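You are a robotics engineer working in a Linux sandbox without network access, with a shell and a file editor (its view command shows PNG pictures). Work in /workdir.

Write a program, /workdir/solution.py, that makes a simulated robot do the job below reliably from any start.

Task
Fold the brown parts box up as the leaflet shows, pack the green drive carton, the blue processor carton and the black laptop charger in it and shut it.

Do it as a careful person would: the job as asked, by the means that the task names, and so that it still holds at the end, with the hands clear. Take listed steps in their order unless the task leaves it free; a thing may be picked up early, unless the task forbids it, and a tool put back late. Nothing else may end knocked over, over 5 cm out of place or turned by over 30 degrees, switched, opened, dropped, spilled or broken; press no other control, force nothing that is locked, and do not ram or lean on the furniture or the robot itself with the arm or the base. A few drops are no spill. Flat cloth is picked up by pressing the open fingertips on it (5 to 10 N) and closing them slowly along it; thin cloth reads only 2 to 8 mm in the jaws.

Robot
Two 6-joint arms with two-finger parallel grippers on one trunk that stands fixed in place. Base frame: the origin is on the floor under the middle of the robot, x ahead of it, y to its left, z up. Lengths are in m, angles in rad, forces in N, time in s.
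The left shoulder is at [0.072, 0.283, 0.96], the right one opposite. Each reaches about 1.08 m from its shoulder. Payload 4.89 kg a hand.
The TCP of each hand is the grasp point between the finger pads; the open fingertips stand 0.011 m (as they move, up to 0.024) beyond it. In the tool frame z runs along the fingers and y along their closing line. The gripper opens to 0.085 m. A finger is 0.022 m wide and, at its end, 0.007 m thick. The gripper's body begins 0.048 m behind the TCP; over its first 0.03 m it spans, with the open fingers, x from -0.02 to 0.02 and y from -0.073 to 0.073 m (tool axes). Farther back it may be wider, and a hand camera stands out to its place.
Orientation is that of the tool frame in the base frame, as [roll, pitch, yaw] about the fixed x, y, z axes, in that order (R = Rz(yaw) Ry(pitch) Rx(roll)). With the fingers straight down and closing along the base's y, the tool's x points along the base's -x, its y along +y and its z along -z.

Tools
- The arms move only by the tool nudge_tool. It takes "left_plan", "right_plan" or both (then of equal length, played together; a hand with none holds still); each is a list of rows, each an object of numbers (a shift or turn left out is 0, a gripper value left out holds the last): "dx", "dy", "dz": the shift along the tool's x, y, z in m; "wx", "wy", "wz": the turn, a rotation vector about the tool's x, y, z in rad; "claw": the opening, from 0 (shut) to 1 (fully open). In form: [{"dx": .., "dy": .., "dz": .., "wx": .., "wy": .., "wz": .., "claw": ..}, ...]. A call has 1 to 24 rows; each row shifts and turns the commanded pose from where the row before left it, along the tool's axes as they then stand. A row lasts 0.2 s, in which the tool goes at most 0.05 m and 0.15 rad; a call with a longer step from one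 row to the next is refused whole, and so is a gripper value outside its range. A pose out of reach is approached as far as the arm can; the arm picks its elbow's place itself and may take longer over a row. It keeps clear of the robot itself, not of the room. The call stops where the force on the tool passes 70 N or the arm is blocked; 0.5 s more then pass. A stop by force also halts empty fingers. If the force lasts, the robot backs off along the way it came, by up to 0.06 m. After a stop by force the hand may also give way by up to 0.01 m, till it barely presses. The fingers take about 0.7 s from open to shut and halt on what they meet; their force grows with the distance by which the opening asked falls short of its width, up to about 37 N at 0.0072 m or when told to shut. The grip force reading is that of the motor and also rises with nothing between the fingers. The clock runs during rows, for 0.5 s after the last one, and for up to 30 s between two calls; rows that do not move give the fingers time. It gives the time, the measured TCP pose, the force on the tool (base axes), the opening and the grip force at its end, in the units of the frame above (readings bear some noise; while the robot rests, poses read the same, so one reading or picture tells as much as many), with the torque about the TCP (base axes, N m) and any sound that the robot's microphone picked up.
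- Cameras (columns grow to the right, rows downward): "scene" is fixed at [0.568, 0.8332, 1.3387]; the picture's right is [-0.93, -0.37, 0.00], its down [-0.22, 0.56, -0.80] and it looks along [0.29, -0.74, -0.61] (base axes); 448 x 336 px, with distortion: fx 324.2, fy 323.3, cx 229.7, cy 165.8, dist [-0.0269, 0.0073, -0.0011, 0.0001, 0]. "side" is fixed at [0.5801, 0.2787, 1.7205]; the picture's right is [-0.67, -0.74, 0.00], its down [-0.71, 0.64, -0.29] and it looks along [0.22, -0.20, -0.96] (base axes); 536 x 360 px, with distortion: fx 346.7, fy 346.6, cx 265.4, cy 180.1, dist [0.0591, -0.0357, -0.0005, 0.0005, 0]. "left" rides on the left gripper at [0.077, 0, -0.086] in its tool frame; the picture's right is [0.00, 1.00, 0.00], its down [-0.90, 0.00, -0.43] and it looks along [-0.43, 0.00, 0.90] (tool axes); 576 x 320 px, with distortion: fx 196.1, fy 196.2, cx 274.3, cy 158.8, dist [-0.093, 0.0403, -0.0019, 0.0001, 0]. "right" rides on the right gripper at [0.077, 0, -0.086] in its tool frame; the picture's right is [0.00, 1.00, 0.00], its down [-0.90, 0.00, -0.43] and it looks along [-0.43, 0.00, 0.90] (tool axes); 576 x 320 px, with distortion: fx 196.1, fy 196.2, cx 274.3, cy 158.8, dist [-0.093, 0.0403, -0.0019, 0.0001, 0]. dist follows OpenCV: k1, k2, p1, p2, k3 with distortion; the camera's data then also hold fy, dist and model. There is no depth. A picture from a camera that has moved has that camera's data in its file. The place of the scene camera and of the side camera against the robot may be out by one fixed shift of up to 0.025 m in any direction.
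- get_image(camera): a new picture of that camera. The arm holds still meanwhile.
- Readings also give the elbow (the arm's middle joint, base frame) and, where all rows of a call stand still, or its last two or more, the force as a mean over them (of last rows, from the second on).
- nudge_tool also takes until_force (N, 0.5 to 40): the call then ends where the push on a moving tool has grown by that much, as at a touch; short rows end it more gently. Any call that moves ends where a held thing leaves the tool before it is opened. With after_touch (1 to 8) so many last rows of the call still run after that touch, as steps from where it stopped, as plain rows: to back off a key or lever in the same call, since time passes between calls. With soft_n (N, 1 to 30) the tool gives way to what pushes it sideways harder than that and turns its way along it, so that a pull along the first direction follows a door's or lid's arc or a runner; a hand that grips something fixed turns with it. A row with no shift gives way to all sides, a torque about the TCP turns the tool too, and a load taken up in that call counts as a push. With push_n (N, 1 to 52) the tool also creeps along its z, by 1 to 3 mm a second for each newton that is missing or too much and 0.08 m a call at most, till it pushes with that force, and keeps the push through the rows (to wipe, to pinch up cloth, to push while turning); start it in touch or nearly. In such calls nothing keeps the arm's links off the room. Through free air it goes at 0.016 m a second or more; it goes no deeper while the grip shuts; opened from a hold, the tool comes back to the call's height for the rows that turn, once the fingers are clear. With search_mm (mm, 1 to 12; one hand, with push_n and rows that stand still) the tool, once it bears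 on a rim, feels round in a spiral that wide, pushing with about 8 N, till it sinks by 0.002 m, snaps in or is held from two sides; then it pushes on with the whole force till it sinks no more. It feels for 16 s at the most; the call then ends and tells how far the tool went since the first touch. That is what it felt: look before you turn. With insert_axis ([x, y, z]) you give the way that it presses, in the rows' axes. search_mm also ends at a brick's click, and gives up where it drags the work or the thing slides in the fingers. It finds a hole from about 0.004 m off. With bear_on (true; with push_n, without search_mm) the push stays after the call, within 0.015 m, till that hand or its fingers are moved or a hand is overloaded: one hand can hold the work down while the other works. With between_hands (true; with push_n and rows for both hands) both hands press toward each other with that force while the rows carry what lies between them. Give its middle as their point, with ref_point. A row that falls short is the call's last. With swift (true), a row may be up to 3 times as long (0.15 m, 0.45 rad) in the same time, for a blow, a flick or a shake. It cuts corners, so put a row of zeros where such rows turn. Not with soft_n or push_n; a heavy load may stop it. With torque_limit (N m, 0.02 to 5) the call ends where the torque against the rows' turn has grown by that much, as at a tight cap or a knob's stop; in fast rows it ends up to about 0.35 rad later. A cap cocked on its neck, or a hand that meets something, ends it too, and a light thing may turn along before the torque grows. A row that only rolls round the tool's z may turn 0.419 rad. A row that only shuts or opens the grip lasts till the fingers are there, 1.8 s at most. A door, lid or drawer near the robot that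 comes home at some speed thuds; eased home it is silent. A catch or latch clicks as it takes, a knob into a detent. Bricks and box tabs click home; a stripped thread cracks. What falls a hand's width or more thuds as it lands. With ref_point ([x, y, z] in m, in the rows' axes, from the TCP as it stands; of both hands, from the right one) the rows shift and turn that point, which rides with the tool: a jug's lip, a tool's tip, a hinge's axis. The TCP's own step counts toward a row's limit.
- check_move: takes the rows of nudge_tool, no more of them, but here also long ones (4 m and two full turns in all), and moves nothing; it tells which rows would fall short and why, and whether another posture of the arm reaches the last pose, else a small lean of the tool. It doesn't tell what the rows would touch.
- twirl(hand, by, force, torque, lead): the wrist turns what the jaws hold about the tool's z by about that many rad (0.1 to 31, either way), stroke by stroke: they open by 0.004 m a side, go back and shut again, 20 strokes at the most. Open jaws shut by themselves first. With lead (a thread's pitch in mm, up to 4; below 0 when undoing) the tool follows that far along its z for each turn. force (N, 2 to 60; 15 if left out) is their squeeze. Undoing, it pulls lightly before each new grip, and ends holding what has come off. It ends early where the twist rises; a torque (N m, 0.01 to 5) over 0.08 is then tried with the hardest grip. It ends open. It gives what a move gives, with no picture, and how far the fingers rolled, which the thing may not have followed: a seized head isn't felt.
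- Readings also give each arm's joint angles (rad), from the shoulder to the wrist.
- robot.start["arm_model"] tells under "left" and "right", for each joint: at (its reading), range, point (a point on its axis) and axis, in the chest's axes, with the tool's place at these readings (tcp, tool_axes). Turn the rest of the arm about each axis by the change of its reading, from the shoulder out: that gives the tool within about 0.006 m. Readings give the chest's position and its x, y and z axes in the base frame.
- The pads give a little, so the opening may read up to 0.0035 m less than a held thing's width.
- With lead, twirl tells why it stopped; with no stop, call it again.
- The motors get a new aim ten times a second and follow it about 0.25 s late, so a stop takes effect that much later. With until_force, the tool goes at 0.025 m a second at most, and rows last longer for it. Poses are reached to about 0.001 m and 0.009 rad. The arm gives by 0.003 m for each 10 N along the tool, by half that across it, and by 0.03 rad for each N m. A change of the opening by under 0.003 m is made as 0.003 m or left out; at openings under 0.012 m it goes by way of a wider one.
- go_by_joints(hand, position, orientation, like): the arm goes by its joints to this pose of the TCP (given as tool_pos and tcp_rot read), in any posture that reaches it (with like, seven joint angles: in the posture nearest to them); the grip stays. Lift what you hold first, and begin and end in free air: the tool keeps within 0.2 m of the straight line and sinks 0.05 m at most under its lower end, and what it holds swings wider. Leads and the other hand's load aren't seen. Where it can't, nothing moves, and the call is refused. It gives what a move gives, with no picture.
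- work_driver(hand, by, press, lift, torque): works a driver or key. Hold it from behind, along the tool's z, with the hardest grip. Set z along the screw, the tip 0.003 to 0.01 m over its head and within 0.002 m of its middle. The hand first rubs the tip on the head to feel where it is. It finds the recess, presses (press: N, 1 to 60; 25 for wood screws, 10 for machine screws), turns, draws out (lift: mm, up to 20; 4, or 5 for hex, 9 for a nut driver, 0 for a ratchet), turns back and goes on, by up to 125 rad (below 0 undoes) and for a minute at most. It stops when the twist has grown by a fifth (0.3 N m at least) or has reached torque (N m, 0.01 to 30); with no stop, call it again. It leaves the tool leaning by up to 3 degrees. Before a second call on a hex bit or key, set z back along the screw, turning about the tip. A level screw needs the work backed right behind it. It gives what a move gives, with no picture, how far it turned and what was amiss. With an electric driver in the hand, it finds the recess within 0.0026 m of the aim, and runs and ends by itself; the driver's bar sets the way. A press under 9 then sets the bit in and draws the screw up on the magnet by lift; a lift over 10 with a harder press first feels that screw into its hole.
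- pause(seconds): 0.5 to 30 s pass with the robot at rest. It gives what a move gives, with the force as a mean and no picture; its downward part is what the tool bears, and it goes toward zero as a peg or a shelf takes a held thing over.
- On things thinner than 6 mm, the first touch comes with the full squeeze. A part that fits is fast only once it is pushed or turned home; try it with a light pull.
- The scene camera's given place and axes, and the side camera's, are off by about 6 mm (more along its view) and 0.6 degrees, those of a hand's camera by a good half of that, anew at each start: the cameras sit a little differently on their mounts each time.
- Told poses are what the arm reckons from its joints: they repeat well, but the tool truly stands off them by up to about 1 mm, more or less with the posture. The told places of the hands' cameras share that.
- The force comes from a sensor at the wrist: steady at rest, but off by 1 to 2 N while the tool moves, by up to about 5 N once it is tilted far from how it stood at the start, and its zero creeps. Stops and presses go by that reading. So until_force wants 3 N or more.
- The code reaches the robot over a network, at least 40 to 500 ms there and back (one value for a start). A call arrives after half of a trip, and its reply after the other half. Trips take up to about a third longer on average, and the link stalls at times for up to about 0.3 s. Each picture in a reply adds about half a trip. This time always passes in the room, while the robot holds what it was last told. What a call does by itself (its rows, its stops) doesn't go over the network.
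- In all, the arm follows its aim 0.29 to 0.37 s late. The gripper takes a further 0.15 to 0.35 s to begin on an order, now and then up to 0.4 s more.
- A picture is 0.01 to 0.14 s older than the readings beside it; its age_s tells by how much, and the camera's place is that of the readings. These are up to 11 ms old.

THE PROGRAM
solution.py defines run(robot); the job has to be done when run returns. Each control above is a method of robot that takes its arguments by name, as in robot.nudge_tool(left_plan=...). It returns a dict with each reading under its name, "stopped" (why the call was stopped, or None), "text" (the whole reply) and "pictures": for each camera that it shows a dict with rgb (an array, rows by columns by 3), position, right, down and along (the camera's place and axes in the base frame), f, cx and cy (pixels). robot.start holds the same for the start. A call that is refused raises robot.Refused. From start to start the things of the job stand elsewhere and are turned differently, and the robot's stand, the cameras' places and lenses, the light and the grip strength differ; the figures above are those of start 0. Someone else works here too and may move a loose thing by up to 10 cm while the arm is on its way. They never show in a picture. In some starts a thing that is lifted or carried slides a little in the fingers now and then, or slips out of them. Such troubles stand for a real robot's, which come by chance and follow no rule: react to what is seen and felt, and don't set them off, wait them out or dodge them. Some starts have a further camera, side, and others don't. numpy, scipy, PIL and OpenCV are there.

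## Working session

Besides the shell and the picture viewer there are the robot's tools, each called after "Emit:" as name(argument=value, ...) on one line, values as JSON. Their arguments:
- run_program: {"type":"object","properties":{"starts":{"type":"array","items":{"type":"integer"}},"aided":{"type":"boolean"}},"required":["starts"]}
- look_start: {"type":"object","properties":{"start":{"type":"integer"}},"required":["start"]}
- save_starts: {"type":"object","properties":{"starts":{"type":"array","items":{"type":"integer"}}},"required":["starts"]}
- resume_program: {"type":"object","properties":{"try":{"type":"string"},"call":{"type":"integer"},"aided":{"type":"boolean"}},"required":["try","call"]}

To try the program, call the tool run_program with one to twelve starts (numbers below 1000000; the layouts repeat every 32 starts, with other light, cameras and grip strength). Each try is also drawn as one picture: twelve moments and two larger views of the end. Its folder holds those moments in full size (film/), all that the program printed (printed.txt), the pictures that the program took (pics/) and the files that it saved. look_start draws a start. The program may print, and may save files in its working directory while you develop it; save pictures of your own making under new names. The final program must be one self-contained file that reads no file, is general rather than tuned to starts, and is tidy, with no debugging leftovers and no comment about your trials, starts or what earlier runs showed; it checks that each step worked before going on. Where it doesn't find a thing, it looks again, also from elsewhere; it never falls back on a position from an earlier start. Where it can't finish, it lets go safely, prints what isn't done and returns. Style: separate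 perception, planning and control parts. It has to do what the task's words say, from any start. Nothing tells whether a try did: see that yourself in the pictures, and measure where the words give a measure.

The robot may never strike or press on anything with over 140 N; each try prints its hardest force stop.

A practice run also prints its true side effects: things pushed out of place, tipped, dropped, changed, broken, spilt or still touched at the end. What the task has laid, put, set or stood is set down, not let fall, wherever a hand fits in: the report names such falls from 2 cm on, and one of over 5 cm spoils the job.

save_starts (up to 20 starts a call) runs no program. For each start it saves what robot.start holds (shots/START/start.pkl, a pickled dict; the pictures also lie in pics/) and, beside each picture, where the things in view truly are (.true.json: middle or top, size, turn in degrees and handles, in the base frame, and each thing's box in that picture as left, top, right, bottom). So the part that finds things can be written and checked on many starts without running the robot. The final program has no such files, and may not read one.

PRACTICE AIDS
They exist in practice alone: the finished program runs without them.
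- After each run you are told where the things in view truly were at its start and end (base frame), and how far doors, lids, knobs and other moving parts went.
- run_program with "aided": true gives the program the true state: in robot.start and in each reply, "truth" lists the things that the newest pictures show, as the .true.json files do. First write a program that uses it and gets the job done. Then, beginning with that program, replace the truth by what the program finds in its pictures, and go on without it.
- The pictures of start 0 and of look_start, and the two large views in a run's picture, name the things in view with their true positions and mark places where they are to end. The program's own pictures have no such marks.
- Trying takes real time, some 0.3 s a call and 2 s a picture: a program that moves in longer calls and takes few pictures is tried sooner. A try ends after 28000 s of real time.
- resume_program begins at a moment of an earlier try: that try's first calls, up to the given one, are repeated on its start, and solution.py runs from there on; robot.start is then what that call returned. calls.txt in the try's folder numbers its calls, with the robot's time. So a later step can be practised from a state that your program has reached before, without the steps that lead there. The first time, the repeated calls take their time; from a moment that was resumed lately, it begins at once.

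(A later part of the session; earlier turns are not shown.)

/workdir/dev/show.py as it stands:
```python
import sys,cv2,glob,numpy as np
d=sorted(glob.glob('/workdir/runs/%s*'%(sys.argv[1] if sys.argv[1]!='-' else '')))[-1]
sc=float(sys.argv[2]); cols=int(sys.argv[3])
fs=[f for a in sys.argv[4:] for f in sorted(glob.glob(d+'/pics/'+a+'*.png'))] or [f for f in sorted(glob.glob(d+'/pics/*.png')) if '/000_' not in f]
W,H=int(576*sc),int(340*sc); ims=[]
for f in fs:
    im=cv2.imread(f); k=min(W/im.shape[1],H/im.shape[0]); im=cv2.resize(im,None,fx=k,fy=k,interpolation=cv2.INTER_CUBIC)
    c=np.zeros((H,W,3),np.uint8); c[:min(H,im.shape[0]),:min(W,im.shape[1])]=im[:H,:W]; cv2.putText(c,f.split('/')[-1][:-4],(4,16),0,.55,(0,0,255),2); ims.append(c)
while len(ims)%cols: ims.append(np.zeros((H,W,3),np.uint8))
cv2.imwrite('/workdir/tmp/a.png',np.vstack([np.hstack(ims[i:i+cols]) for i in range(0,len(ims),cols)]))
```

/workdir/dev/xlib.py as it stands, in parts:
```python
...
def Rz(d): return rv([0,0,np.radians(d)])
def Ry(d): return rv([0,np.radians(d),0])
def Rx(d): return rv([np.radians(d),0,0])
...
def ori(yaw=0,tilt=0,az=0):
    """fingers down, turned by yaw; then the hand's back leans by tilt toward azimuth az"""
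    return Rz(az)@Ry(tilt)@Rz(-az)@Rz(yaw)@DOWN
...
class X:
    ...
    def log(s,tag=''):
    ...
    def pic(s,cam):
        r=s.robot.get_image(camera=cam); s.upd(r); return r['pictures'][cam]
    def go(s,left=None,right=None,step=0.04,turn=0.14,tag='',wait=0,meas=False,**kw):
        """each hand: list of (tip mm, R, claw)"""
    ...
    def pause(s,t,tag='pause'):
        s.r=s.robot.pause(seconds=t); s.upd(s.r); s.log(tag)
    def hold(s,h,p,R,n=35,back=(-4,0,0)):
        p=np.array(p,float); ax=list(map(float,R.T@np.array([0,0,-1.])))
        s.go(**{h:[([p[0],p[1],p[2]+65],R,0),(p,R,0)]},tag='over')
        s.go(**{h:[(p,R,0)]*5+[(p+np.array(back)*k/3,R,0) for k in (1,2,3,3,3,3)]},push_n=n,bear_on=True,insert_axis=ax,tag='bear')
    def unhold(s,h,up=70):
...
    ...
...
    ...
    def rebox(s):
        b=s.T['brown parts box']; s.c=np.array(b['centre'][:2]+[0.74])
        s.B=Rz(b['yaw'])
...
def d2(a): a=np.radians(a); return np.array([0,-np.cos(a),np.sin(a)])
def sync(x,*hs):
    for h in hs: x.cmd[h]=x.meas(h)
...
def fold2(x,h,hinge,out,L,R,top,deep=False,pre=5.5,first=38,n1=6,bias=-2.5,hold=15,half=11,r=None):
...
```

Emit:
resume_program(try="021_start9", call=80, aided=true)

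```text
start 9: the program ran to its end; ended at 240 s after 11 calls; force stops 0; side effects: parts box is still touched; picture: runs/022_start9/film.png
truly, at the start (base frame, m): brown parts box middle [0.754, 0.135, 0.741], turned 5.0 degrees; green drive carton middle [0.766, -0.129, 0.749], turned -117.0 degrees; brown parts box inside top [0.754, 0.137, 0.743], turned 5.0 degrees; blue processor carton middle [0.646, -0.146, 0.75], turned -104.0 degrees; black laptop charger middle [0.919, -0.127, 0.753], turned 103.0 degrees; brown parts box lid middle [0.739, 0.334, 0.741], turned to 0.0 degrees (shut 90.0, open 0.0); brown parts box lid flap middle [0.731, 0.426, 0.741], turned to 0.0 degrees (shut 90.0, open 0.0); brown parts box left lid wing middle [0.632, 0.329, 0.741], turned to 0.0 degrees (shut 90.0, open 0.0); large fan rotor middle [0.91, -0.38, 0.961], turned to 0.0 degrees (shut 0.0, open 360.0); large case fan middle [0.91, -0.38, 0.96], turned -90.0 degrees; brown parts box back wall middle [0.746, 0.237, 0.741], turned to -0.0 degrees (shut 90.0, open 0.0); brown parts box right lid wing middle [0.844, 0.346, 0.741], turned to 0.0 degrees (shut 90.0, open 0.0); brown parts box left back ear middle [0.63, 0.228, 0.741], turned to 0.0 degrees (shut 90.0, open 0.0); dirty fan middle [0.66, 0.56, 0.752], turned -90.0 degrees; brown parts box right back ear middle [0.863, 0.246, 0.741], turned to 0.0 degrees (shut 90.0, open 0.0); small fan rotor middle [0.91, -0.52, 0.961], turned to 0.0 degrees (shut 0.0, open 360.0)
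truly, at the end (base frame, m): brown parts box middle [0.64, 0.161, 0.741], turned 2.0 degrees; green drive carton middle [0.766, -0.129, 0.749], turned -117.0 degrees; brown parts box inside top [0.64, 0.163, 0.743], turned 2.0 degrees; blue processor carton middle [0.646, -0.146, 0.75], turned -104.0 degrees; black laptop charger middle [0.919, -0.127, 0.753], turned 103.0 degrees; brown parts box left back ear middle [0.575, 0.233, 0.767], turned to 88.0 degrees (shut 90.0, open 0.0); brown parts box back wall middle [0.637, 0.263, 0.741], turned to 0.0 degrees (shut 90.0, open 0.0); brown parts box right back ear middle [0.7, 0.237, 0.767], turned to 89.3 degrees (shut 90.0, open 0.0); brown parts box wall top middle [0.642, 0.088, 0.793], turned to 79.7 degrees (shut 90.0, open 0.0); brown parts box left side middle [0.548, 0.158, 0.767], turned to 90.1 degrees (shut 90.0, open 0.0); brown parts box right side middle [0.731, 0.164, 0.767], turned to 90.2 degrees (shut 90.0, open 0.0); brown parts box inner wall middle [0.642, 0.091, 0.769], turned to 99.4 degrees (shut 90.0, open 0.0); brown parts box front wall middle [0.642, 0.084, 0.767], turned to 89.5 degrees (shut 90.0, open 0.0); brown parts box left front ear middle [0.58, 0.086, 0.767], turned to 89.6 degrees (shut 90.0, open 0.0); brown parts box lid middle [0.634, 0.36, 0.742], turned to -0.0 degrees (shut 90.0, open 0.0); brown parts box left lid wing middle [0.527, 0.36, 0.742], turned to 0.0 degrees (shut 90.0, open 0.0)
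truly, parts that move: brown parts box lid turns from 90 (shut) to 0 (open) degrees: 0 at the start, 0 to 0 on the way, -0 at the end; brown parts box lid flap turns from 90 (shut) to 0 (open) degrees: 0 at the start, 0 to 0 on the way, 0 at the end; brown parts box left lid wing turns from 90 (shut) to 0 (open) degrees: 0 at the start, 0 to 0 on the way, 0 at the end; large fan rotor turns from 0 (shut) to 360 (open) degrees: 0 at the start, 0 to 0 on the way, 0 at the end; brown parts box back wall turns from 90 (shut) to 0 (open) degrees: -0 at the start, -0 to -0 on the way, 0 at the end; brown parts box right lid wing turns from 90 (shut) to 0 (open) degrees: 0 at the start, 0 to 0 on the way, 0 at the end; brown parts box left back ear turns from 90 (shut) to 0 (open) degrees: 0 at the start, 0 to 88 on the way, 88 at the end; brown parts box right back ear turns from 90 (shut) to 0 (open) degrees: 0 at the start, 0 to 89.3 on the way, 89.3 at the end
```

```bash
cd /workdir; dev/last | cut -c1-200
```

```text
runs/022_start9
#80 L[-9.0 36.0 3.1][0.4 0.6 34.8] R[-4.1 -66.9 24.2][-1.3 0.9 5.6]g22.1/4N Ls=90 Rs=90 Lfe=90 Lbe=88 Rbe=89 fw=89 wt=98 iw=58 bw=0 lid=-0 Lw=0 box1 1 1 2 0 
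lean#81 R[-0.9 -70.0 18.7][-3.4 2.3 3.7]g30.0/5N iw=62 
shut#82 R[-0.7 -75.2 21.0][-4.3 -9.8 9.5]g15.1/20N fw=90 wt=70 iw=110 
rock-6#83 R[-0.5 -73.4 20.0][-2.8 -3.7 6.1]g12.4/24N 
rock0#84 R[-0.6 -72.5 19.4][-2.5 0.6 6.4]g9.2/25N 
rock6#85 R[-0.5 -71.6 19.2][-2.0 4.9 3.4]g11.2/25N iw=109 
rock0#86 R[-0.5 -72.3 19.0][-2.3 -0.8 4.3]g9.2/24N wt=75 iw=105 
rock-6#87 R[-0.6 -73.2 18.7][-0.5 -4.5 4.6]g11.2/25N wt=80 iw=101 heard: click, click
rock0#88 R[-0.3 -72.5 18.3][-3.0 1.2 1.0]g9.6/25N 
open#89 R[-0.2 -72.8 16.9][-0.2 0.7 0.1]g30.4 fw=90 iw=99 
up#90 R[0.7 -73.4 116.8][-0.3 0.6 -0.1]g30.4 
#91  
```

```bash
cd /workdir; ls runs/003_start0/pics/*.png | tr '\n' ' '; python3 - <<'E'
import cv2,glob,numpy as np
fs=[f for f in sorted(glob.glob('runs/003_start0/pics/*.png')) if '/000_' not in f]
ims=[cv2.resize(cv2.imread(f),(384,213)) for f in fs]
for im,f in zip(ims,fs): cv2.putText(im,f[-13:-4],(4,16),0,.5,(0,0,255),2)
while len(ims)%4: ims.append(ims[0]*0)
cv2.imwrite('tmp/a.png',np.vstack([np.hstack(ims[i:i+4]) for i in range(0,len(ims),4)]))
E
```

```text
runs/003_start0/pics/000_left.png runs/003_start0/pics/000_right.png runs/003_start0/pics/000_scene.png runs/003_start0/pics/000_side.png runs/003_start0/pics/002_left.png runs/003_start0/pics/004_left.png runs/003_start0/pics/007_left.png runs/003_start0/pics/009_left.png runs/003_start0/pics/011_left.png runs/003_start0/pics/012_scene.png 
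```

View /workdir/tmp/a.png

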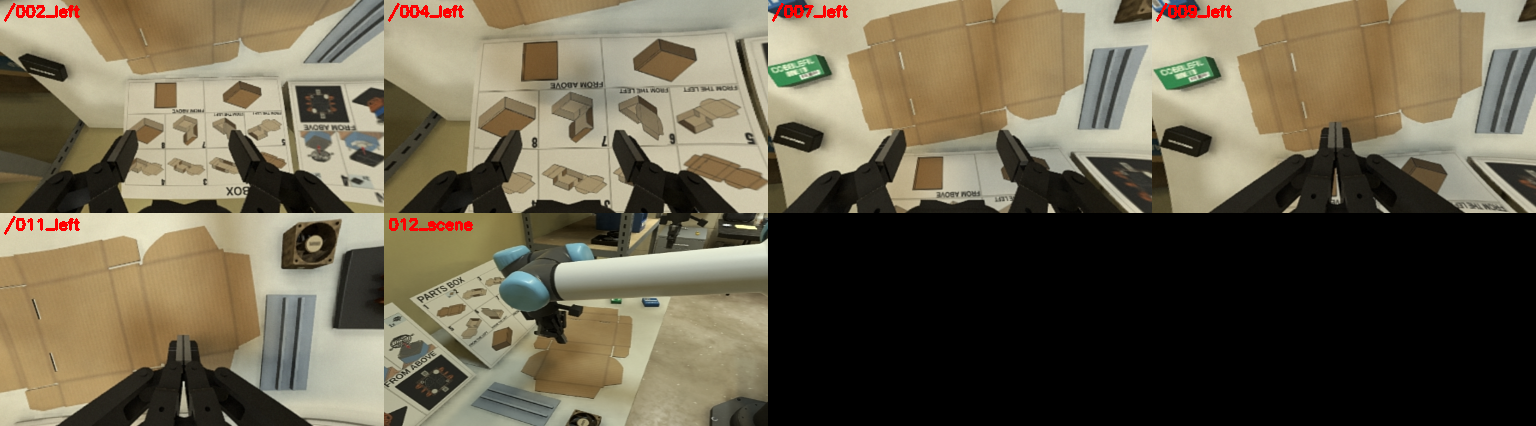

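```bash
cd /workdir; cat >> dev/xlib.py <<'E'
def pinch_front(x):
    V=ori(0)
    x.go(right=[x.G([0,-73,110],V,35)],wait=2); sync(x,'right')
    x.go(right=[x.G([0,-73,22],V,35)],step=0.015)
    p=x.G([0,-73,22],V,10); x.go(right=(p[0],p[1],0,p[3]),wait=4,tag='pinch')
def raise_back(x,h='left'):
    H=Ry(-90)@ori(90)
    def P(a,g,xx=-78,s=138):
        p=np.array([xx,76.5,1.5])+s*d2(180-a)
        return (p,Rx(a)@H,g/85.,0.023)
    x.go(left=[([-60,215,130],ori(0),0.3),([-110,215,130],Ry(-45)@ori(45),0.3),([-150,215,70],H,0.3),P(0,25,-145)],tag='horiz'); sync(x,h)
    x.go(left=[P(0,25,-145),P(0,25)],step=0.012,tag='in')
    x.go(left=[P(0,5)],wait=4,tag='close')
    x.go(left=[P(a,5) for a in np.linspace(0,45,8)[1:]],tag='raise')
    x.go(left=[P(a,5) for a in np.linspace(45,91,8)[1:]],tag='raise'); x.pic('scene')
    x.go(left=[P(a,5) for a in np.linspace(91,0,16)[1:]],tag='lay'); x.pause(5)
    x.go(left=[P(12,5)],step=0.01,tag='ease')
    x.go(left=[P(12,30)]*4+[P(12,30,-150)],tag='out',step=0.015)
    x.go(left=[([-150,215,150],Ry(-60)@ori(0),0),([-60,240,150],ori(0),0)],tag='vert'); sync(x,h)
E
cat > dev/e.py <<'E'
def run(robot):
    x=X(robot,91); x.c=np.array([0.640,0.161,0.74]); x.B=Rz(2); x.pic('scene'); x.log()
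    x.unhold('left',110)
    pinch_front(x)
    raise_back(x)
    V=ori(0)
    x.go(right=[x.G([0,-73,22],V,35)]*5+[x.G([0,-73,120],V,35)],tag='open'); sync(x,'right')
    x.pic('scene'); x.log(); x.rebox()
    x.go(left=([-120,280,150],V,0))
    RR=ori(0,30,-90)
    x.go(right=([0,150,110],RR,0))
    x.go(right=[([0,160,40],RR,0)]); x.go(right=[([0,160,7],RR,0)],step=0.006,tag='flatten')
    p=np.array([0,160,7.]); ax=list(map(float,RR.T@-Z))
    x.go(right=[(p,RR,0)]*5+[(p+np.array([-4,0,0])*k/3,RR,0) for k in (1,2,3,3,3,3)],push_n=35,bear_on=True,insert_axis=ax,tag='bear')
    x.pic('scene')
    fold2(x,'left',[-87,230,0],[-1,0,0],42,V,146,deep=True,r=33)
    fold2(x,'left',[87,230,0],[1,0,0],42,V,146,r=33)
    x.unhold('right',25)
    x.go(left=([0,345,110],ori(-90),0))
    x.hold('right',[0,185,7],RR)
    fold2(x,'left',[0,270.5,0],[0,1,0],42,ori(-90),168,r=33)
    x.unhold('right',120); x.pic('scene'); x.log()
E
cat dev/xlib.py dev/e.py > solution.py
```

```text
(no output)
```

Emit:
resume_program(try="022_start9", call=91, aided=true)

```text
start 9: the program ran to its end; ended at 398 s after 54 calls; force stops 0; side effects: none; picture: runs/023_start9/film.png
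truly, at the start (base frame, m): brown parts box middle [0.754, 0.135, 0.741], turned 5.0 degrees; green drive carton middle [0.766, -0.129, 0.749], turned -117.0 degrees; brown parts box inside top [0.754, 0.137, 0.743], turned 5.0 degrees; blue processor carton middle [0.646, -0.146, 0.75], turned -104.0 degrees; black laptop charger middle [0.919, -0.127, 0.753], turned 103.0 degrees; brown parts box lid middle [0.739, 0.334, 0.741], turned to 0.0 degrees (shut 90.0, open 0.0); brown parts box lid flap middle [0.731, 0.426, 0.741], turned to 0.0 degrees (shut 90.0, open 0.0); brown parts box left lid wing middle [0.632, 0.329, 0.741], turned to 0.0 degrees (shut 90.0, open 0.0); large fan rotor middle [0.91, -0.38, 0.961], turned to 0.0 degrees (shut 0.0, open 360.0); large case fan middle [0.91, -0.38, 0.96], turned -90.0 degrees; brown parts box back wall middle [0.746, 0.237, 0.741], turned to -0.0 degrees (shut 90.0, open 0.0); brown parts box right lid wing middle [0.844, 0.346, 0.741], turned to 0.0 degrees (shut 90.0, open 0.0); brown parts box left back ear middle [0.63, 0.228, 0.741], turned to 0.0 degrees (shut 90.0, open 0.0); dirty fan middle [0.66, 0.56, 0.752], turned -90.0 degrees; brown parts box right back ear middle [0.863, 0.246, 0.741], turned to 0.0 degrees (shut 90.0, open 0.0); small fan rotor middle [0.91, -0.52, 0.961], turned to 0.0 degrees (shut 0.0, open 360.0)
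truly, at the end (base frame, m): brown parts box middle [0.638, 0.161, 0.742], turned 2.0 degrees; green drive carton middle [0.766, -0.129, 0.749], turned -117.0 degrees; brown parts box inside top [0.638, 0.163, 0.743], turned 2.0 degrees; blue processor carton middle [0.646, -0.146, 0.75], turned -104.0 degrees; black laptop charger middle [0.919, -0.127, 0.753], turned 103.0 degrees; brown parts box lid flap middle [0.628, 0.427, 0.762], turned to 101.5 degrees (shut 90.0, open 0.0); brown parts box lid middle [0.63, 0.36, 0.741], turned to 0.0 degrees (shut 90.0, open 0.0); dirty fan middle [0.66, 0.56, 0.752], turned -90.0 degrees; brown parts box right lid wing middle [0.718, 0.367, 0.761], turned to 86.6 degrees (shut 90.0, open 0.0); brown parts box left lid wing middle [0.542, 0.36, 0.761], turned to 86.0 degrees (shut 90.0, open 0.0); brown parts box back wall middle [0.634, 0.263, 0.742], turned to -0.0 degrees (shut 90.0, open 0.0); brown parts box left back ear middle [0.572, 0.233, 0.767], turned to 87.9 degrees (shut 90.0, open 0.0); brown parts box right back ear middle [0.698, 0.237, 0.767], turned to 89.3 degrees (shut 90.0, open 0.0); brown parts box right side middle [0.73, 0.165, 0.767], turned to 90.1 degrees (shut 90.0, open 0.0); brown parts box left side middle [0.547, 0.157, 0.767], turned to 90.1 degrees (shut 90.0, open 0.0); ribbed parts rest middle [0.825, 0.55, 0.746], turned -90.0 degrees
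truly, parts that move: brown parts box lid turns from 90 (shut) to 0 (open) degrees: 0 at the start, 0 to 0.1 on the way, 0 at the end; brown parts box lid flap turns from 90 (shut) to 0 (open) degrees: 0 at the start, 0 to 168.7 on the way, 101.5 at the end; brown parts box left lid wing turns from 90 (shut) to 0 (open) degrees: 0 at the start, -2.3 to 144.1 on the way, 86 at the end; large fan rotor turns from 0 (shut) to 360 (open) degrees: 0 at the start, 0 to 0 on the way, 0 at the end; brown parts box back wall turns from 90 (shut) to 0 (open) degrees: -0 at the start, -0.1 to 0.1 on the way, -0 at the end; brown parts box right lid wing turns from 90 (shut) to 0 (open) degrees: 0 at the start, 0 to 145.1 on the way, 86.6 at the end; brown parts box left back ear turns from 90 (shut) to 0 (open) degrees: 0 at the start, 0 to 88 on the way, 87.9 at the end; brown parts box right back ear turns from 90 (shut) to 0 (open) degrees: 0 at the start, 0 to 89.3 on the way, 89.3 at the end
```

```bash
cd /workdir; dev/last | cut -c1-200;  python3 dev/show.py - 0.9 3
```

```text
runs/023_start9
#92 L[-10.1 35.3 3.1][0.5 1.4 35.3] R[-0.2 -74.2 117.0][-0.4 0.6 0.0]g30.4 Ls=90 Rs=90 Lfe=90 Lbe=88 Rbe=89 fw=90 wt=80 iw=99 bw=0 lid=-0 Lw=0 box0 0 1 2 0 
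unhold#93 L[-13.0 32.5 97.7][0.0 0.5 -1.2] 
#94 R[-0.6 -72.7 108.8][-0.4 0.7 -0.2]g35.5 
#95 R[-0.4 -72.6 20.9][-0.4 0.7 -0.2]g35.2 
pinch#96 R[-0.2 -72.7 21.9][-0.3 0.7 -0.2]g9.6/25N 
horiz#97 L[-116.1 214.2 119.3][4.9 1.8 -0.2]g26.0 left hand out of reach, approached as far as the arm can: row 15 (row 15: the arm would meet the rob
in#98  left hand out of reach, approached as far as the arm can: row 1 (row 1: the arm would meet the robot
close#99 L[-116.8 213.9 119.2][4.7 2.3 -0.4]g6.0 
raise#100 L[-88.0 122.9 164.9][4.6 2.0 -0.2]g6.0 
raise#101 L[-108.4 19.2 145.8][5.0 2.4 0.2]g6.0 
lay#103 L[-116.3 213.3 120.0][5.2 1.7 0.2]g6.0 
pause#104  
ease#105 L[-104.8 193.3 137.3][4.9 1.7 -0.5]g6.0 
out#106 L[-124.1 194.3 151.9][5.0 2.4 -0.2]g30.0 left hand out of reach, approached as far as the arm can: row 6 (row 6: the arm would meet the robot
vert#107 L[12.7 140.1 189.7][-2.5 -0.5 0.1] Rw=0 
open#108 R[0.1 -73.2 119.6][-0.9 0.5 -0.6]g35.5 
#109  
#110 L[-120.4 279.2 149.8][-0.4 0.4 0.2] flap=0 
#111 R[-1.1 149.5 110.6][-1.1 1.4 -0.1] 
#112 R[-1.1 160.3 41.2][-1.2 1.5 0.5] 
flatten#113 R[-1.0 160.3 7.0][-0.8 1.8 0.5] 
bear#114 R[-0.8 160.5 3.5][0.4 -1.4 34.8] 
#116 L[-145.9 229.7 -10.2][-0.2 0.1 0.2] 
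bite#117 L[-139.6 230.2 -12.7][-13.6 2.3 0.0] Lw=-2 
arc65#118 L[-115.1 230.2 23.9][-5.5 0.7 3.1] R[0.1 160.6 3.3][2.8 -0.6 34.2] Lw=65 
top#119 L[-70.7 229.7 21.4][-2.3 -0.5 3.3] Lw=143 
held(146)#120  
rel#121 L[-124.6 230.3 79.2][-0.2 -0.1 -0.1] Lw=86 
#122 L[146.1 230.1 3.8][-0.2 0.2 0.4] 
pre#123 L[140.2 232.0 -0.2][14.9 4.0 1.6] R[-2.2 160.8 3.3][-3.0 -2.2 36.2] 
lift#124 L[131.5 232.1 25.6][12.4 4.5 3.7] Rw=37 
back#125 L[145.7 230.6 1.8][-0.3 0.2 0.3] Rw=13 
bite#126 L[138.2 230.6 1.1][11.7 -0.6 2.5] Rw=15 
arc65#127 L[115.2 230.6 27.5][5.1 -0.8 3.0] Rw=66 
top#128 L[70.7 230.2 21.5][1.8 -0.5 3.3] Rw=144 
held(146)#129 Rw=145 
rel#130 L[124.2 230.1 79.4][-0.1 0.1 0.0] Rw=87 
unhold#131 R[-4.9 160.9 6.6][-1.2 1.8 0.5] box-2 0 2 2 0 
#132 L[-0.4 345.5 110.6][0.1 -0.0 0.1] 
over#133 R[0.2 184.9 8.3][-0.9 1.8 -0.1] 
bear#134 R[0.4 185.0 3.5][1.4 -2.2 35.0] 
#135 L[-0.5 329.7 4.9][-0.1 0.2 0.3] 
pre#136 L[0.1 325.1 -0.3][-0.8 17.8 2.2] 
lift#137 L[-0.0 316.0 26.8][-0.3 15.1 6.4] flap=39 
back#138 L[-0.8 329.8 2.5][-0.3 0.1 0.4] flap=14 
bite#139 L[-0.2 323.6 1.4][-1.6 17.0 3.4] 
arc65#140 L[-0.4 298.5 26.7][-0.5 4.2 1.1] flap=69 
top#141 L[-0.2 248.9 9.2][-0.2 2.0 2.5] flap=168 
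held(169)#142  
rel#143 L[-0.9 308.0 80.2][-0.3 0.2 -0.2] flap=102 
unhold#144 R[-2.3 187.3 100.3][-1.4 2.4 0.0] 
#145  
```

```bash
cd /workdir; ls; ls dev runs; cat dev/xlib.py
```

```text
dev
pics
runs
shots
solution.py
start0
tmp
dev:
e.py
last
rect.py
show.py
xlib.py

runs:
003_start0
004_start0
005_start0
006_start0
007_start0
008_start0
009_start9
010_start9
011_start9
012_start9
013_start9
014_start9
015_start9
016_start9
017_start9
018_start9
019_start9
020_start9
021_start9
022_start9
023_start9
import time, numpy as np
from scipy.spatial.transform import Rotation as Rot
np.set_printoptions(precision=1,suppress=True,linewidth=200)
TIP=0.024
def rv(v): return Rot.from_rotvec(v).as_matrix()
def Rz(d): return rv([0,0,np.radians(d)])
def Ry(d): return rv([0,np.radians(d),0])
def Rx(d): return rv([np.radians(d),0,0])
DOWN=np.diag([-1.,1,-1])
def ori(yaw=0,tilt=0,az=0):
    """fingers down, turned by yaw; then the hand's back leans by tilt toward azimuth az"""
    return Rz(az)@Ry(tilt)@Rz(-az)@Rz(yaw)@DOWN
A={'left side':'Ls','right side':'Rs','left front ear':'Lfe','right front ear':'Rfe','left back ear':'Lbe','right back ear':'Rbe','front wall':'fw','wall top':'wt','inner wall':'iw','back wall':'bw','lid':'lid','lid flap':'flap','left lid wing':'Lw','right lid wing':'Rw'}
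class X:
    def __init__(s,robot,n0=0):
        s.n0=n0
        s.robot=robot; s.n=-1; s.r=robot.start; s.T={}; s.upd(s.r)
        s.cmd={h:s.meas(h) for h in ('left','right')}
        s.c=np.zeros(3); s.B=np.eye(3)
    def upd(s,r):
        s.n+=1
        for t in r.get('truth',[]): s.T[t['name'].replace('brown parts box ','')]=t
        s.now=[t for t in r.get('truth',[])]
    def setbox(s):
        b=s.T['brown parts box']; s.c=np.array(b['centre'][:2]+[0.74]); s.B=Rz(b['yaw'])
    def meas(s,h):
        return np.array(s.r[h+'_tool_pos']), Rot.from_euler('xyz',s.r[h+'_tcp_rot']).as_matrix()
    def W(s,p,R,tip=TIP):
        R=s.B@R
        return s.c+s.B@(np.array(p,float)/1000)-R[:,2]*tip, R
    def tip(s,h,tip=TIP):
        p,R=s.meas(h); return s.B.T@(p+R[:,2]*tip-s.c)*1000
    def F(s,h): return s.B.T@np.array(s.r[h+'_contact_force'])
    def log(s,tag=''):
        b=s.T.get('brown parts box')
        extra=[l[:110] for l in s.r['text'].split('\n') if not l.startswith(('left_','right_','chest','left joints','right joints','clock','taken'))]
        f=lambda v:'['+' '.join('%.1f'%a for a in v)+']'
        last=s.__dict__.setdefault('last',{}); out=[]
        def ch(k,v,tol):
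            v=np.array(v,float)
            if k in last and np.all(np.abs(v-last[k])<tol): return False
            last[k]=v; return True
        for h in ('left','right'):
            g=s.r[h+'_finger_gap']*1e3
            if ch(h,list(s.tip(h))+list(s.F(h)/2)+[g],1.2): out.append(h[0].upper()+f(s.tip(h))+f(s.F(h))+('g%.1f'%g if g>.5 else '')+('/%.0fN'%s.r[h+'_finger_force'] if g>.5 and s.r[h+'_finger_force']>3 else ''))
        cur={t['name'].replace('brown parts box ',''):t for t in s.now}
        out+=['%s=%.0f'%(v,cur[k]['now']) for k,v in A.items() if k in cur and ch(k,[cur[k]['now']],0.9)]
        if b is not None:
            v=list(s.B.T@(np.array(b['centre'])-s.c)*1000)+[b['yaw'],b['tilt']]
            if ch('box',v,1.6): out.append('box'+' '.join('%.0f'%a for a in v))
        with open('log.txt','a') as o:
            print('%s#%d'%(tag,s.n+s.n0),' '.join(out),' '.join(extra).replace('the force on the tool changed by as much as was asked; the commanded pose now l','')[:100],file=o)
    def pic(s,cam):
        r=s.robot.get_image(camera=cam); s.upd(r); return r['pictures'][cam]
    def go(s,left=None,right=None,step=0.04,turn=0.14,tag='',wait=0,meas=False,**kw):
        """each hand: list of (tip mm, R, claw)"""
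        P={h:w for h,w in (('left',left),('right',right)) if w is not None}
        P={h:([w] if isinstance(w,tuple) else w) for h,w in P.items()}
        n=max(len(w) for w in P.values())
        cur={h:(s.meas(h) if meas else s.cmd[h]) for h in P}; plans={h:[] for h in P}; poses={h:[] for h in P}
        for i in range(n):
            tg={h:w[min(i,len(w)-1)] for h,w in P.items()}
            goal={h:s.W(t[0],t[1],t[3] if len(t)>3 else TIP) for h,t in tg.items()}
            w={h:Rot.from_matrix(cur[h][1].T@goal[h][1]).as_rotvec() for h in P}
            m=int(max([1]+[np.ceil(np.linalg.norm(goal[h][0]-cur[h][0])/step) for h in P]+[np.ceil(np.linalg.norm(w[h])/turn) for h in P]))
            for h in P:
                p,R=cur[h]; dp=(goal[h][0]-p)/m
                for j in range(m):
                    d=R.T@dp; row=dict(zip(('dx','dy','dz','wx','wy','wz'),map(float,list(d)+list(w[h]/m))))
                    if len(tg[h])>2 and tg[h][2] is not None: row['claw']=float(tg[h][2])
                    plans[h].append(row); R=R@rv(w[h]/m); p=p+dp; poses[h].append((p,R))
                cur[h]=goal[h]
        for h in P:
            plans[h]+=[dict(dx=0.0)]*wait; poses[h]+=[cur[h]]*wait
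        N=len(plans[h])
        for i in range(0,N,24):
            s.r=s.robot.nudge_tool(**{h+'_plan':plans[h][i:i+24] for h in P},**kw); s.upd(s.r)
            for h in P: s.cmd[h]=poses[h][min(i+23,N-1)]
            if s.r['stopped']:
                for h in P: s.cmd[h]=s.meas(h)
                break
        s.log(tag)
        return s.r
    def pause(s,t,tag='pause'):
        s.r=s.robot.pause(seconds=t); s.upd(s.r); s.log(tag)
    def hold(s,h,p,R,n=35,back=(-4,0,0)):
        p=np.array(p,float); ax=list(map(float,R.T@np.array([0,0,-1.])))
        s.go(**{h:[([p[0],p[1],p[2]+65],R,0),(p,R,0)]},tag='over')
        s.go(**{h:[(p,R,0)]*5+[(p+np.array(back)*k/3,R,0) for k in (1,2,3,3,3,3)]},push_n=n,bear_on=True,insert_axis=ax,tag='bear')
    def unhold(s,h,up=70):
        p,R=s.meas(h); s.go(**{h:(s.tip(h)+[0,0,up],s.B.T@R,0)},meas=True,tag='unhold'); s.cmd[h]=s.meas(h)
    def fold(s,h,hinge,out,L,R,half,top,bias,pre=5.5,first=38,name=None,r=None):
        """friction-lift a flat panel by its edge, then bend it to top"""
        hinge=np.array(hinge,float); out=np.array(out,float); Z=np.array([0,0,1.])
        def arc(a,pre,dz=0):
            a=np.radians(a); return (hinge+out*(half+(L-pre)*np.cos(a))+Z*((L-pre)*np.sin(a)+dz),R,0)
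        far=hinge+out*(L+half+6)
        s.go(**{h:[(far+Z*75,R,0),(far+Z*4,R,0)]})
        s.go(**{h:[(far-Z*1,R,0),arc(0,0,bias/2),arc(0,pre,bias)]},step=0.003,tag='pre')
        s.go(**{h:[arc(a,pre,bias*max(0,1-a/20)) for a in np.linspace(2,first,18)]},tag='lift')
        s.go(**{h:[(far+Z*25+out*3,R,0),(far+Z*1.5,R,0)]},tag='back')
        t=12; dz=1.0-L*np.sin(np.radians(t))
        s.go(**{h:arc(t,5,dz+bias/2)},step=0.004,tag='bite')
        s.go(**{h:[arc(a,5,dz) for a in np.linspace(t,65,16)]},tag='arc65')
        r=r or L-15
        def over(a):
            a=np.radians(a); return (hinge+out*(half+r*np.cos(a)+1.5*np.sin(a))+Z*(1.5+r*np.sin(a)-1.5*np.cos(a)),R,0)
        s.go(**{h:[over(a) for a in np.linspace(80,top,10)]},step=0.005,tag='top')
        return over
    def G(s,p,R,g): return (np.array(p,float),R,g/85.,0.024-0.013*(g/85.)**3)
    def ear(s,h,sx,sy,R,hold=4,gf=9):
        def P(u,v,g,z=18): return s.G([sx*(94.5-u),sy*(73.1+v),z],R,g)
        g=42; path=[]
        for a in np.radians([0,15,30,45,60,75,90]):
            path.append(P(44*np.sin(a)-1.5*np.cos(a)-12-g/2,44*np.cos(a)+1.5*np.sin(a)+11,g))
        for a,r in ((105,33),(120,35),(135,38)):
            a=np.radians(a); path.append(P(r*np.sin(a)+1-g/2,r*np.cos(a)+1.5+11,g))
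        s.go(**{h:[P(-44,50,g,80)]},wait=2)
        s.go(**{h:[P(-44,50,g)]},step=0.015)
        s.go(**{h:path+[P(5,-22,g)]},step=0.01,tag='ear')
        s.go(**{h:[P(4,-22,gf)]},wait=4,tag='pinch')
        if hold: s.pause(hold)
        s.go(**{h:[P(5,-22,g)]*4+path[:4:-1]+[P(8,30,g,80)]},step=0.012,tag='rel')
    def rebox(s):
        b=s.T['brown parts box']; s.c=np.array(b['centre'][:2]+[0.74])
        s.B=Rz(b['yaw'])
Z=np.array([0,0,1.])
def d2(a): a=np.radians(a); return np.array([0,-np.cos(a),np.sin(a)])
def sync(x,*hs):
    for h in hs: x.cmd[h]=x.meas(h)
def drag(x,goal,yaw=0,yl=200,yr=-30):
    RL=ori(0,15,90); RR=ori(0,25,-90)
    x.go(left=([0,yl,90],RL,0),right=([0,yr,90],RR,0))
    x.go(left=([0,yl,10],RL,0),right=([0,yr,10],RR,0))
    x.go(left=([0,yl,-2],RL,0),right=([0,yr,-2],RR,0),step=0.004,tag='press')
    d=np.array(list(goal)+[0.74])-x.c; x.c=x.c+d*(1+0.007/np.linalg.norm(d)); x.B=Rz(yaw)
    x.go(left=([0,yl,-2],RL,0),right=([0,yr,-2],RR,0),step=0.006,tag='drag')
    x.go(left=([0,yl,90],RL,0),right=([0,yr,90],RR,0),tag='up')
def fold2(x,h,hinge,out,L,R,top,deep=False,pre=5.5,first=38,n1=6,bias=-2.5,hold=15,half=11,r=None):
    hinge=np.array(hinge,float); out=np.array(out,float)
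    def arc(a,pre,dz=0):
        a=np.radians(a); return (hinge+out*(half+(L-pre)*np.cos(a))+Z*((L-pre)*np.sin(a)+dz),R,0)
    far=hinge+out*(L+half+6)
    x.go(**{h:[(far+Z*85,R,0),(far+Z*(4 if not deep else -10),R,0)]})
    if deep: t=0; dz=-10
    else:
        x.go(**{h:[(far-Z*1,R,0),arc(0,0,bias/2),arc(0,pre,bias)]},step=0.003,tag='pre')
        x.go(**{h:[arc(a,pre,bias*max(0,1-a/20)) for a in np.linspace(0,first,n1+1)[1:]]},tag='lift')
        x.go(**{h:[(far+Z*25+out*3,R,0),(far+Z*1.5,R,0)]},tag='back')
        t=12; dz=1.0-L*np.sin(np.radians(t))
    x.go(**{h:arc(t,5,dz+bias/2)},step=0.004,tag='bite')
    x.go(**{h:[arc(a,5,dz) for a in np.linspace(t,65,12)]},tag='arc65')
    r=r or L-11
    def over(a):
        a=np.radians(a); return (hinge+out*(half+r*np.cos(a)+1.5*np.sin(a))+Z*(1.5+r*np.sin(a)-1.5*np.cos(a)),R,0)
    def now():
        p=x.tip(h)-hinge; u=p@out-half; v=p[2]-1.5
        return np.degrees(np.arctan2(v,u)+1.5/np.hypot(u,v))
    cmd=top+3
    x.go(**{h:[over(a) for a in np.linspace(80,cmd,10)]},step=0.006,tag='top')
    for k in range(3):
        e=top-now()
        if e<1: break
        cmd+=1.6*e; x.go(**{h:over(cmd)},step=0.003,tag='more(%.0f)'%(top-e))
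    x.pause(hold,'held(%.0f)'%now())
    x.go(**{h:[over(a) for a in (125,105,85)]+[(over(85)[0]+out*22,R,0),(over(85)[0]+out*22+Z*45,R,0)]},tag='rel',step=0.012)
def ear2(s,h,sx,sy,R,hold=0,gf=12):
    def P(u,v,g,z=18): return s.G([sx*(91.5-u),sy*(73.1+v),z],R,g)
    g=42; path=[]
    for a in np.radians([-25,0,15,30,45,60,75,90]):
        path.append(P(44*np.sin(a)-1.5*np.cos(a)-12-g/2,44*np.cos(a)+1.5*np.sin(a)+11,g))
    for a,r in ((105,33),(120,35),(135,38)):
        a=np.radians(a); path.append(P(r*np.sin(a)+1-g/2,r*np.cos(a)+1.5+11,g))
    s.go(**{h:[P(-62,48,g,80)]},wait=2)
    s.go(**{h:[P(-62,48,g)]},step=0.015)
    s.go(**{h:path+[P(3,-22,g)]},step=0.012,tag='ear')
    s.go(**{h:[P(2,-22,gf)]},wait=4,tag='pinch')
    if hold: s.pause(hold)
    s.go(**{h:[P(3,-22,g)]*4+path[:5:-1]+[P(8,30,g,80)]},step=0.012,tag='rel')
def raise_front(x,h='right'):
    H=Ry(-90)@ori(-90)
    def P(fw,wt,iw,g,xx=-74,s=32):
        p=np.array([xx,-76.5,1.5])+51*d2(fw)+7*d2(fw+wt)+s*d2(fw+wt+iw)
        return (p,Rx(-(fw+wt+iw))@H,g/85.,0.023)
    x.go(right=[([-70,-166,130],ori(0),0.3),([-90,-166,130],Ry(-45)@ori(-45),0.3),([-125,-166,70],H,0.3),P(0,0,0,25,-120)],tag='horiz'); sync(x,h)
    x.go(right=[P(0,0,0,25,-120),P(0,0,0,25)],step=0.01,tag='in')
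    x.go(right=[P(0,0,0,5)],wait=4,tag='close')
    x.go(right=[P(a,4,4,5) for a in np.linspace(0,90,14)[1:]],tag='raise')
    x.go(right=[P(90,a,4,5) for a in np.linspace(4,40,6)[1:]],tag='roll')
    x.pause(5)
    x.go(right=[P(90-40*a,40-22*a,4,5) for a in np.linspace(0,1,8)[1:]],tag='ease')
    x.go(right=[P(50,18,4,24)]*4+[P(50,18,4,24,-135)],tag='out',step=0.015)
    x.go(right=[([-135,-150,150],Ry(-60)@ori(0),0),([0,-175,150],ori(0),0)],tag='vert'); sync(x,h)
def roll_over(x):
    V=ori(0)
    def E(p): return x.G(np.array(p)-[0,8,0],V,0)
    x.go(right=[E([0,-165,110]),E([0,-160,72])],step=0.02,tag='down')
    x.go(right=[E([0,-135,76]),E([0,-115,84]),E([0,-95,89]),E([0,-75,90])],step=0.008,tag='push')
    top=np.array([0,-77,52.5])
    for a0,a1 in ((105,140),(140,165),(165,185)):
        x.go(right=[E(top+38*d2(a)+1.5*d2(a-90)) for a in np.linspace(a0,a1,5)],step=0.01,tag='roll')
    for y,z in ((-38,44),(-40,36)):
        x.go(right=E([0,y,z]),step=0.004,tag='down')
    x.pause(5)
    x.go(right=[E(p) for p in ([0,-38,54],[0,-50,75],[0,-80,95],[0,-90,120])],step=0.012,tag='rel')
def pliers(x):
    def P(dl,r=33,extra=0,dy=0,dz=0):
        a=np.radians(dl); B_=np.array([-69.5+r*np.cos(a)+1.5*np.sin(a),52.5-r*np.sin(a)+1.5*np.cos(a)])
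        t=np.interp(dl,[-23,0,25,50,70,90],[38,28,18,9,3,0]); g=(B_[0]+78)/np.cos(np.radians(t))
        m=B_-g/2*np.array([np.cos(np.radians(t)),np.sin(np.radians(t))])
        return x.G([0,m[0]+dy,m[1]+dz],ori(0,t,-90),g+extra)
    x.go(right=[P(-23,dy=-70,dz=55)],wait=3,tag='ready')
    x.go(right=[P(-23,dy=-65,dz=0),P(-23,dy=-35,dz=3)],step=0.01,tag='near')
    x.go(right=[P(-23,dy=-15,dz=2)],step=0.006,tag='up')
    x.go(right=[P(-23)],step=0.006,tag='up'); x.pic('right')
    for a0,a1 in ((-23,0),(0,25),(25,50),(50,70),(70,90)):
        x.go(right=[P(a) for a in np.linspace(a0,a1,5)[1:]],wait=1,tag='pl')
    x.go(right=P(90,extra=-6),wait=4,tag='squeeze')
def pinch_front(x):
    V=ori(0)
    x.go(right=[x.G([0,-73,110],V,35)],wait=2); sync(x,'right')
    x.go(right=[x.G([0,-73,22],V,35)],step=0.015)
    p=x.G([0,-73,22],V,10); x.go(right=(p[0],p[1],0,p[3]),wait=4,tag='pinch')
def raise_back(x,h='left'):
    H=Ry(-90)@ori(90)
    def P(a,g,xx=-78,s=138):
        p=np.array([xx,76.5,1.5])+s*d2(180-a)
        return (p,Rx(a)@H,g/85.,0.023)
    x.go(left=[([-60,215,130],ori(0),0.3),([-110,215,130],Ry(-45)@ori(45),0.3),([-150,215,70],H,0.3),P(0,25,-145)],tag='horiz'); sync(x,h)
    x.go(left=[P(0,25,-145),P(0,25)],step=0.012,tag='in')
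    x.go(left=[P(0,5)],wait=4,tag='close')
    x.go(left=[P(a,5) for a in np.linspace(0,45,8)[1:]],tag='raise')
    x.go(left=[P(a,5) for a in np.linspace(45,91,8)[1:]],tag='raise'); x.pic('scene')
    x.go(left=[P(a,5) for a in np.linspace(91,0,16)[1:]],tag='lay'); x.pause(5)
    x.go(left=[P(12,5)],step=0.01,tag='ease')
    x.go(left=[P(12,30)]*4+[P(12,30,-150)],tag='out',step=0.015)
    x.go(left=[([-150,215,150],Ry(-60)@ori(0),0),([-60,240,150],ori(0),0)],tag='vert'); sync(x,h)
```

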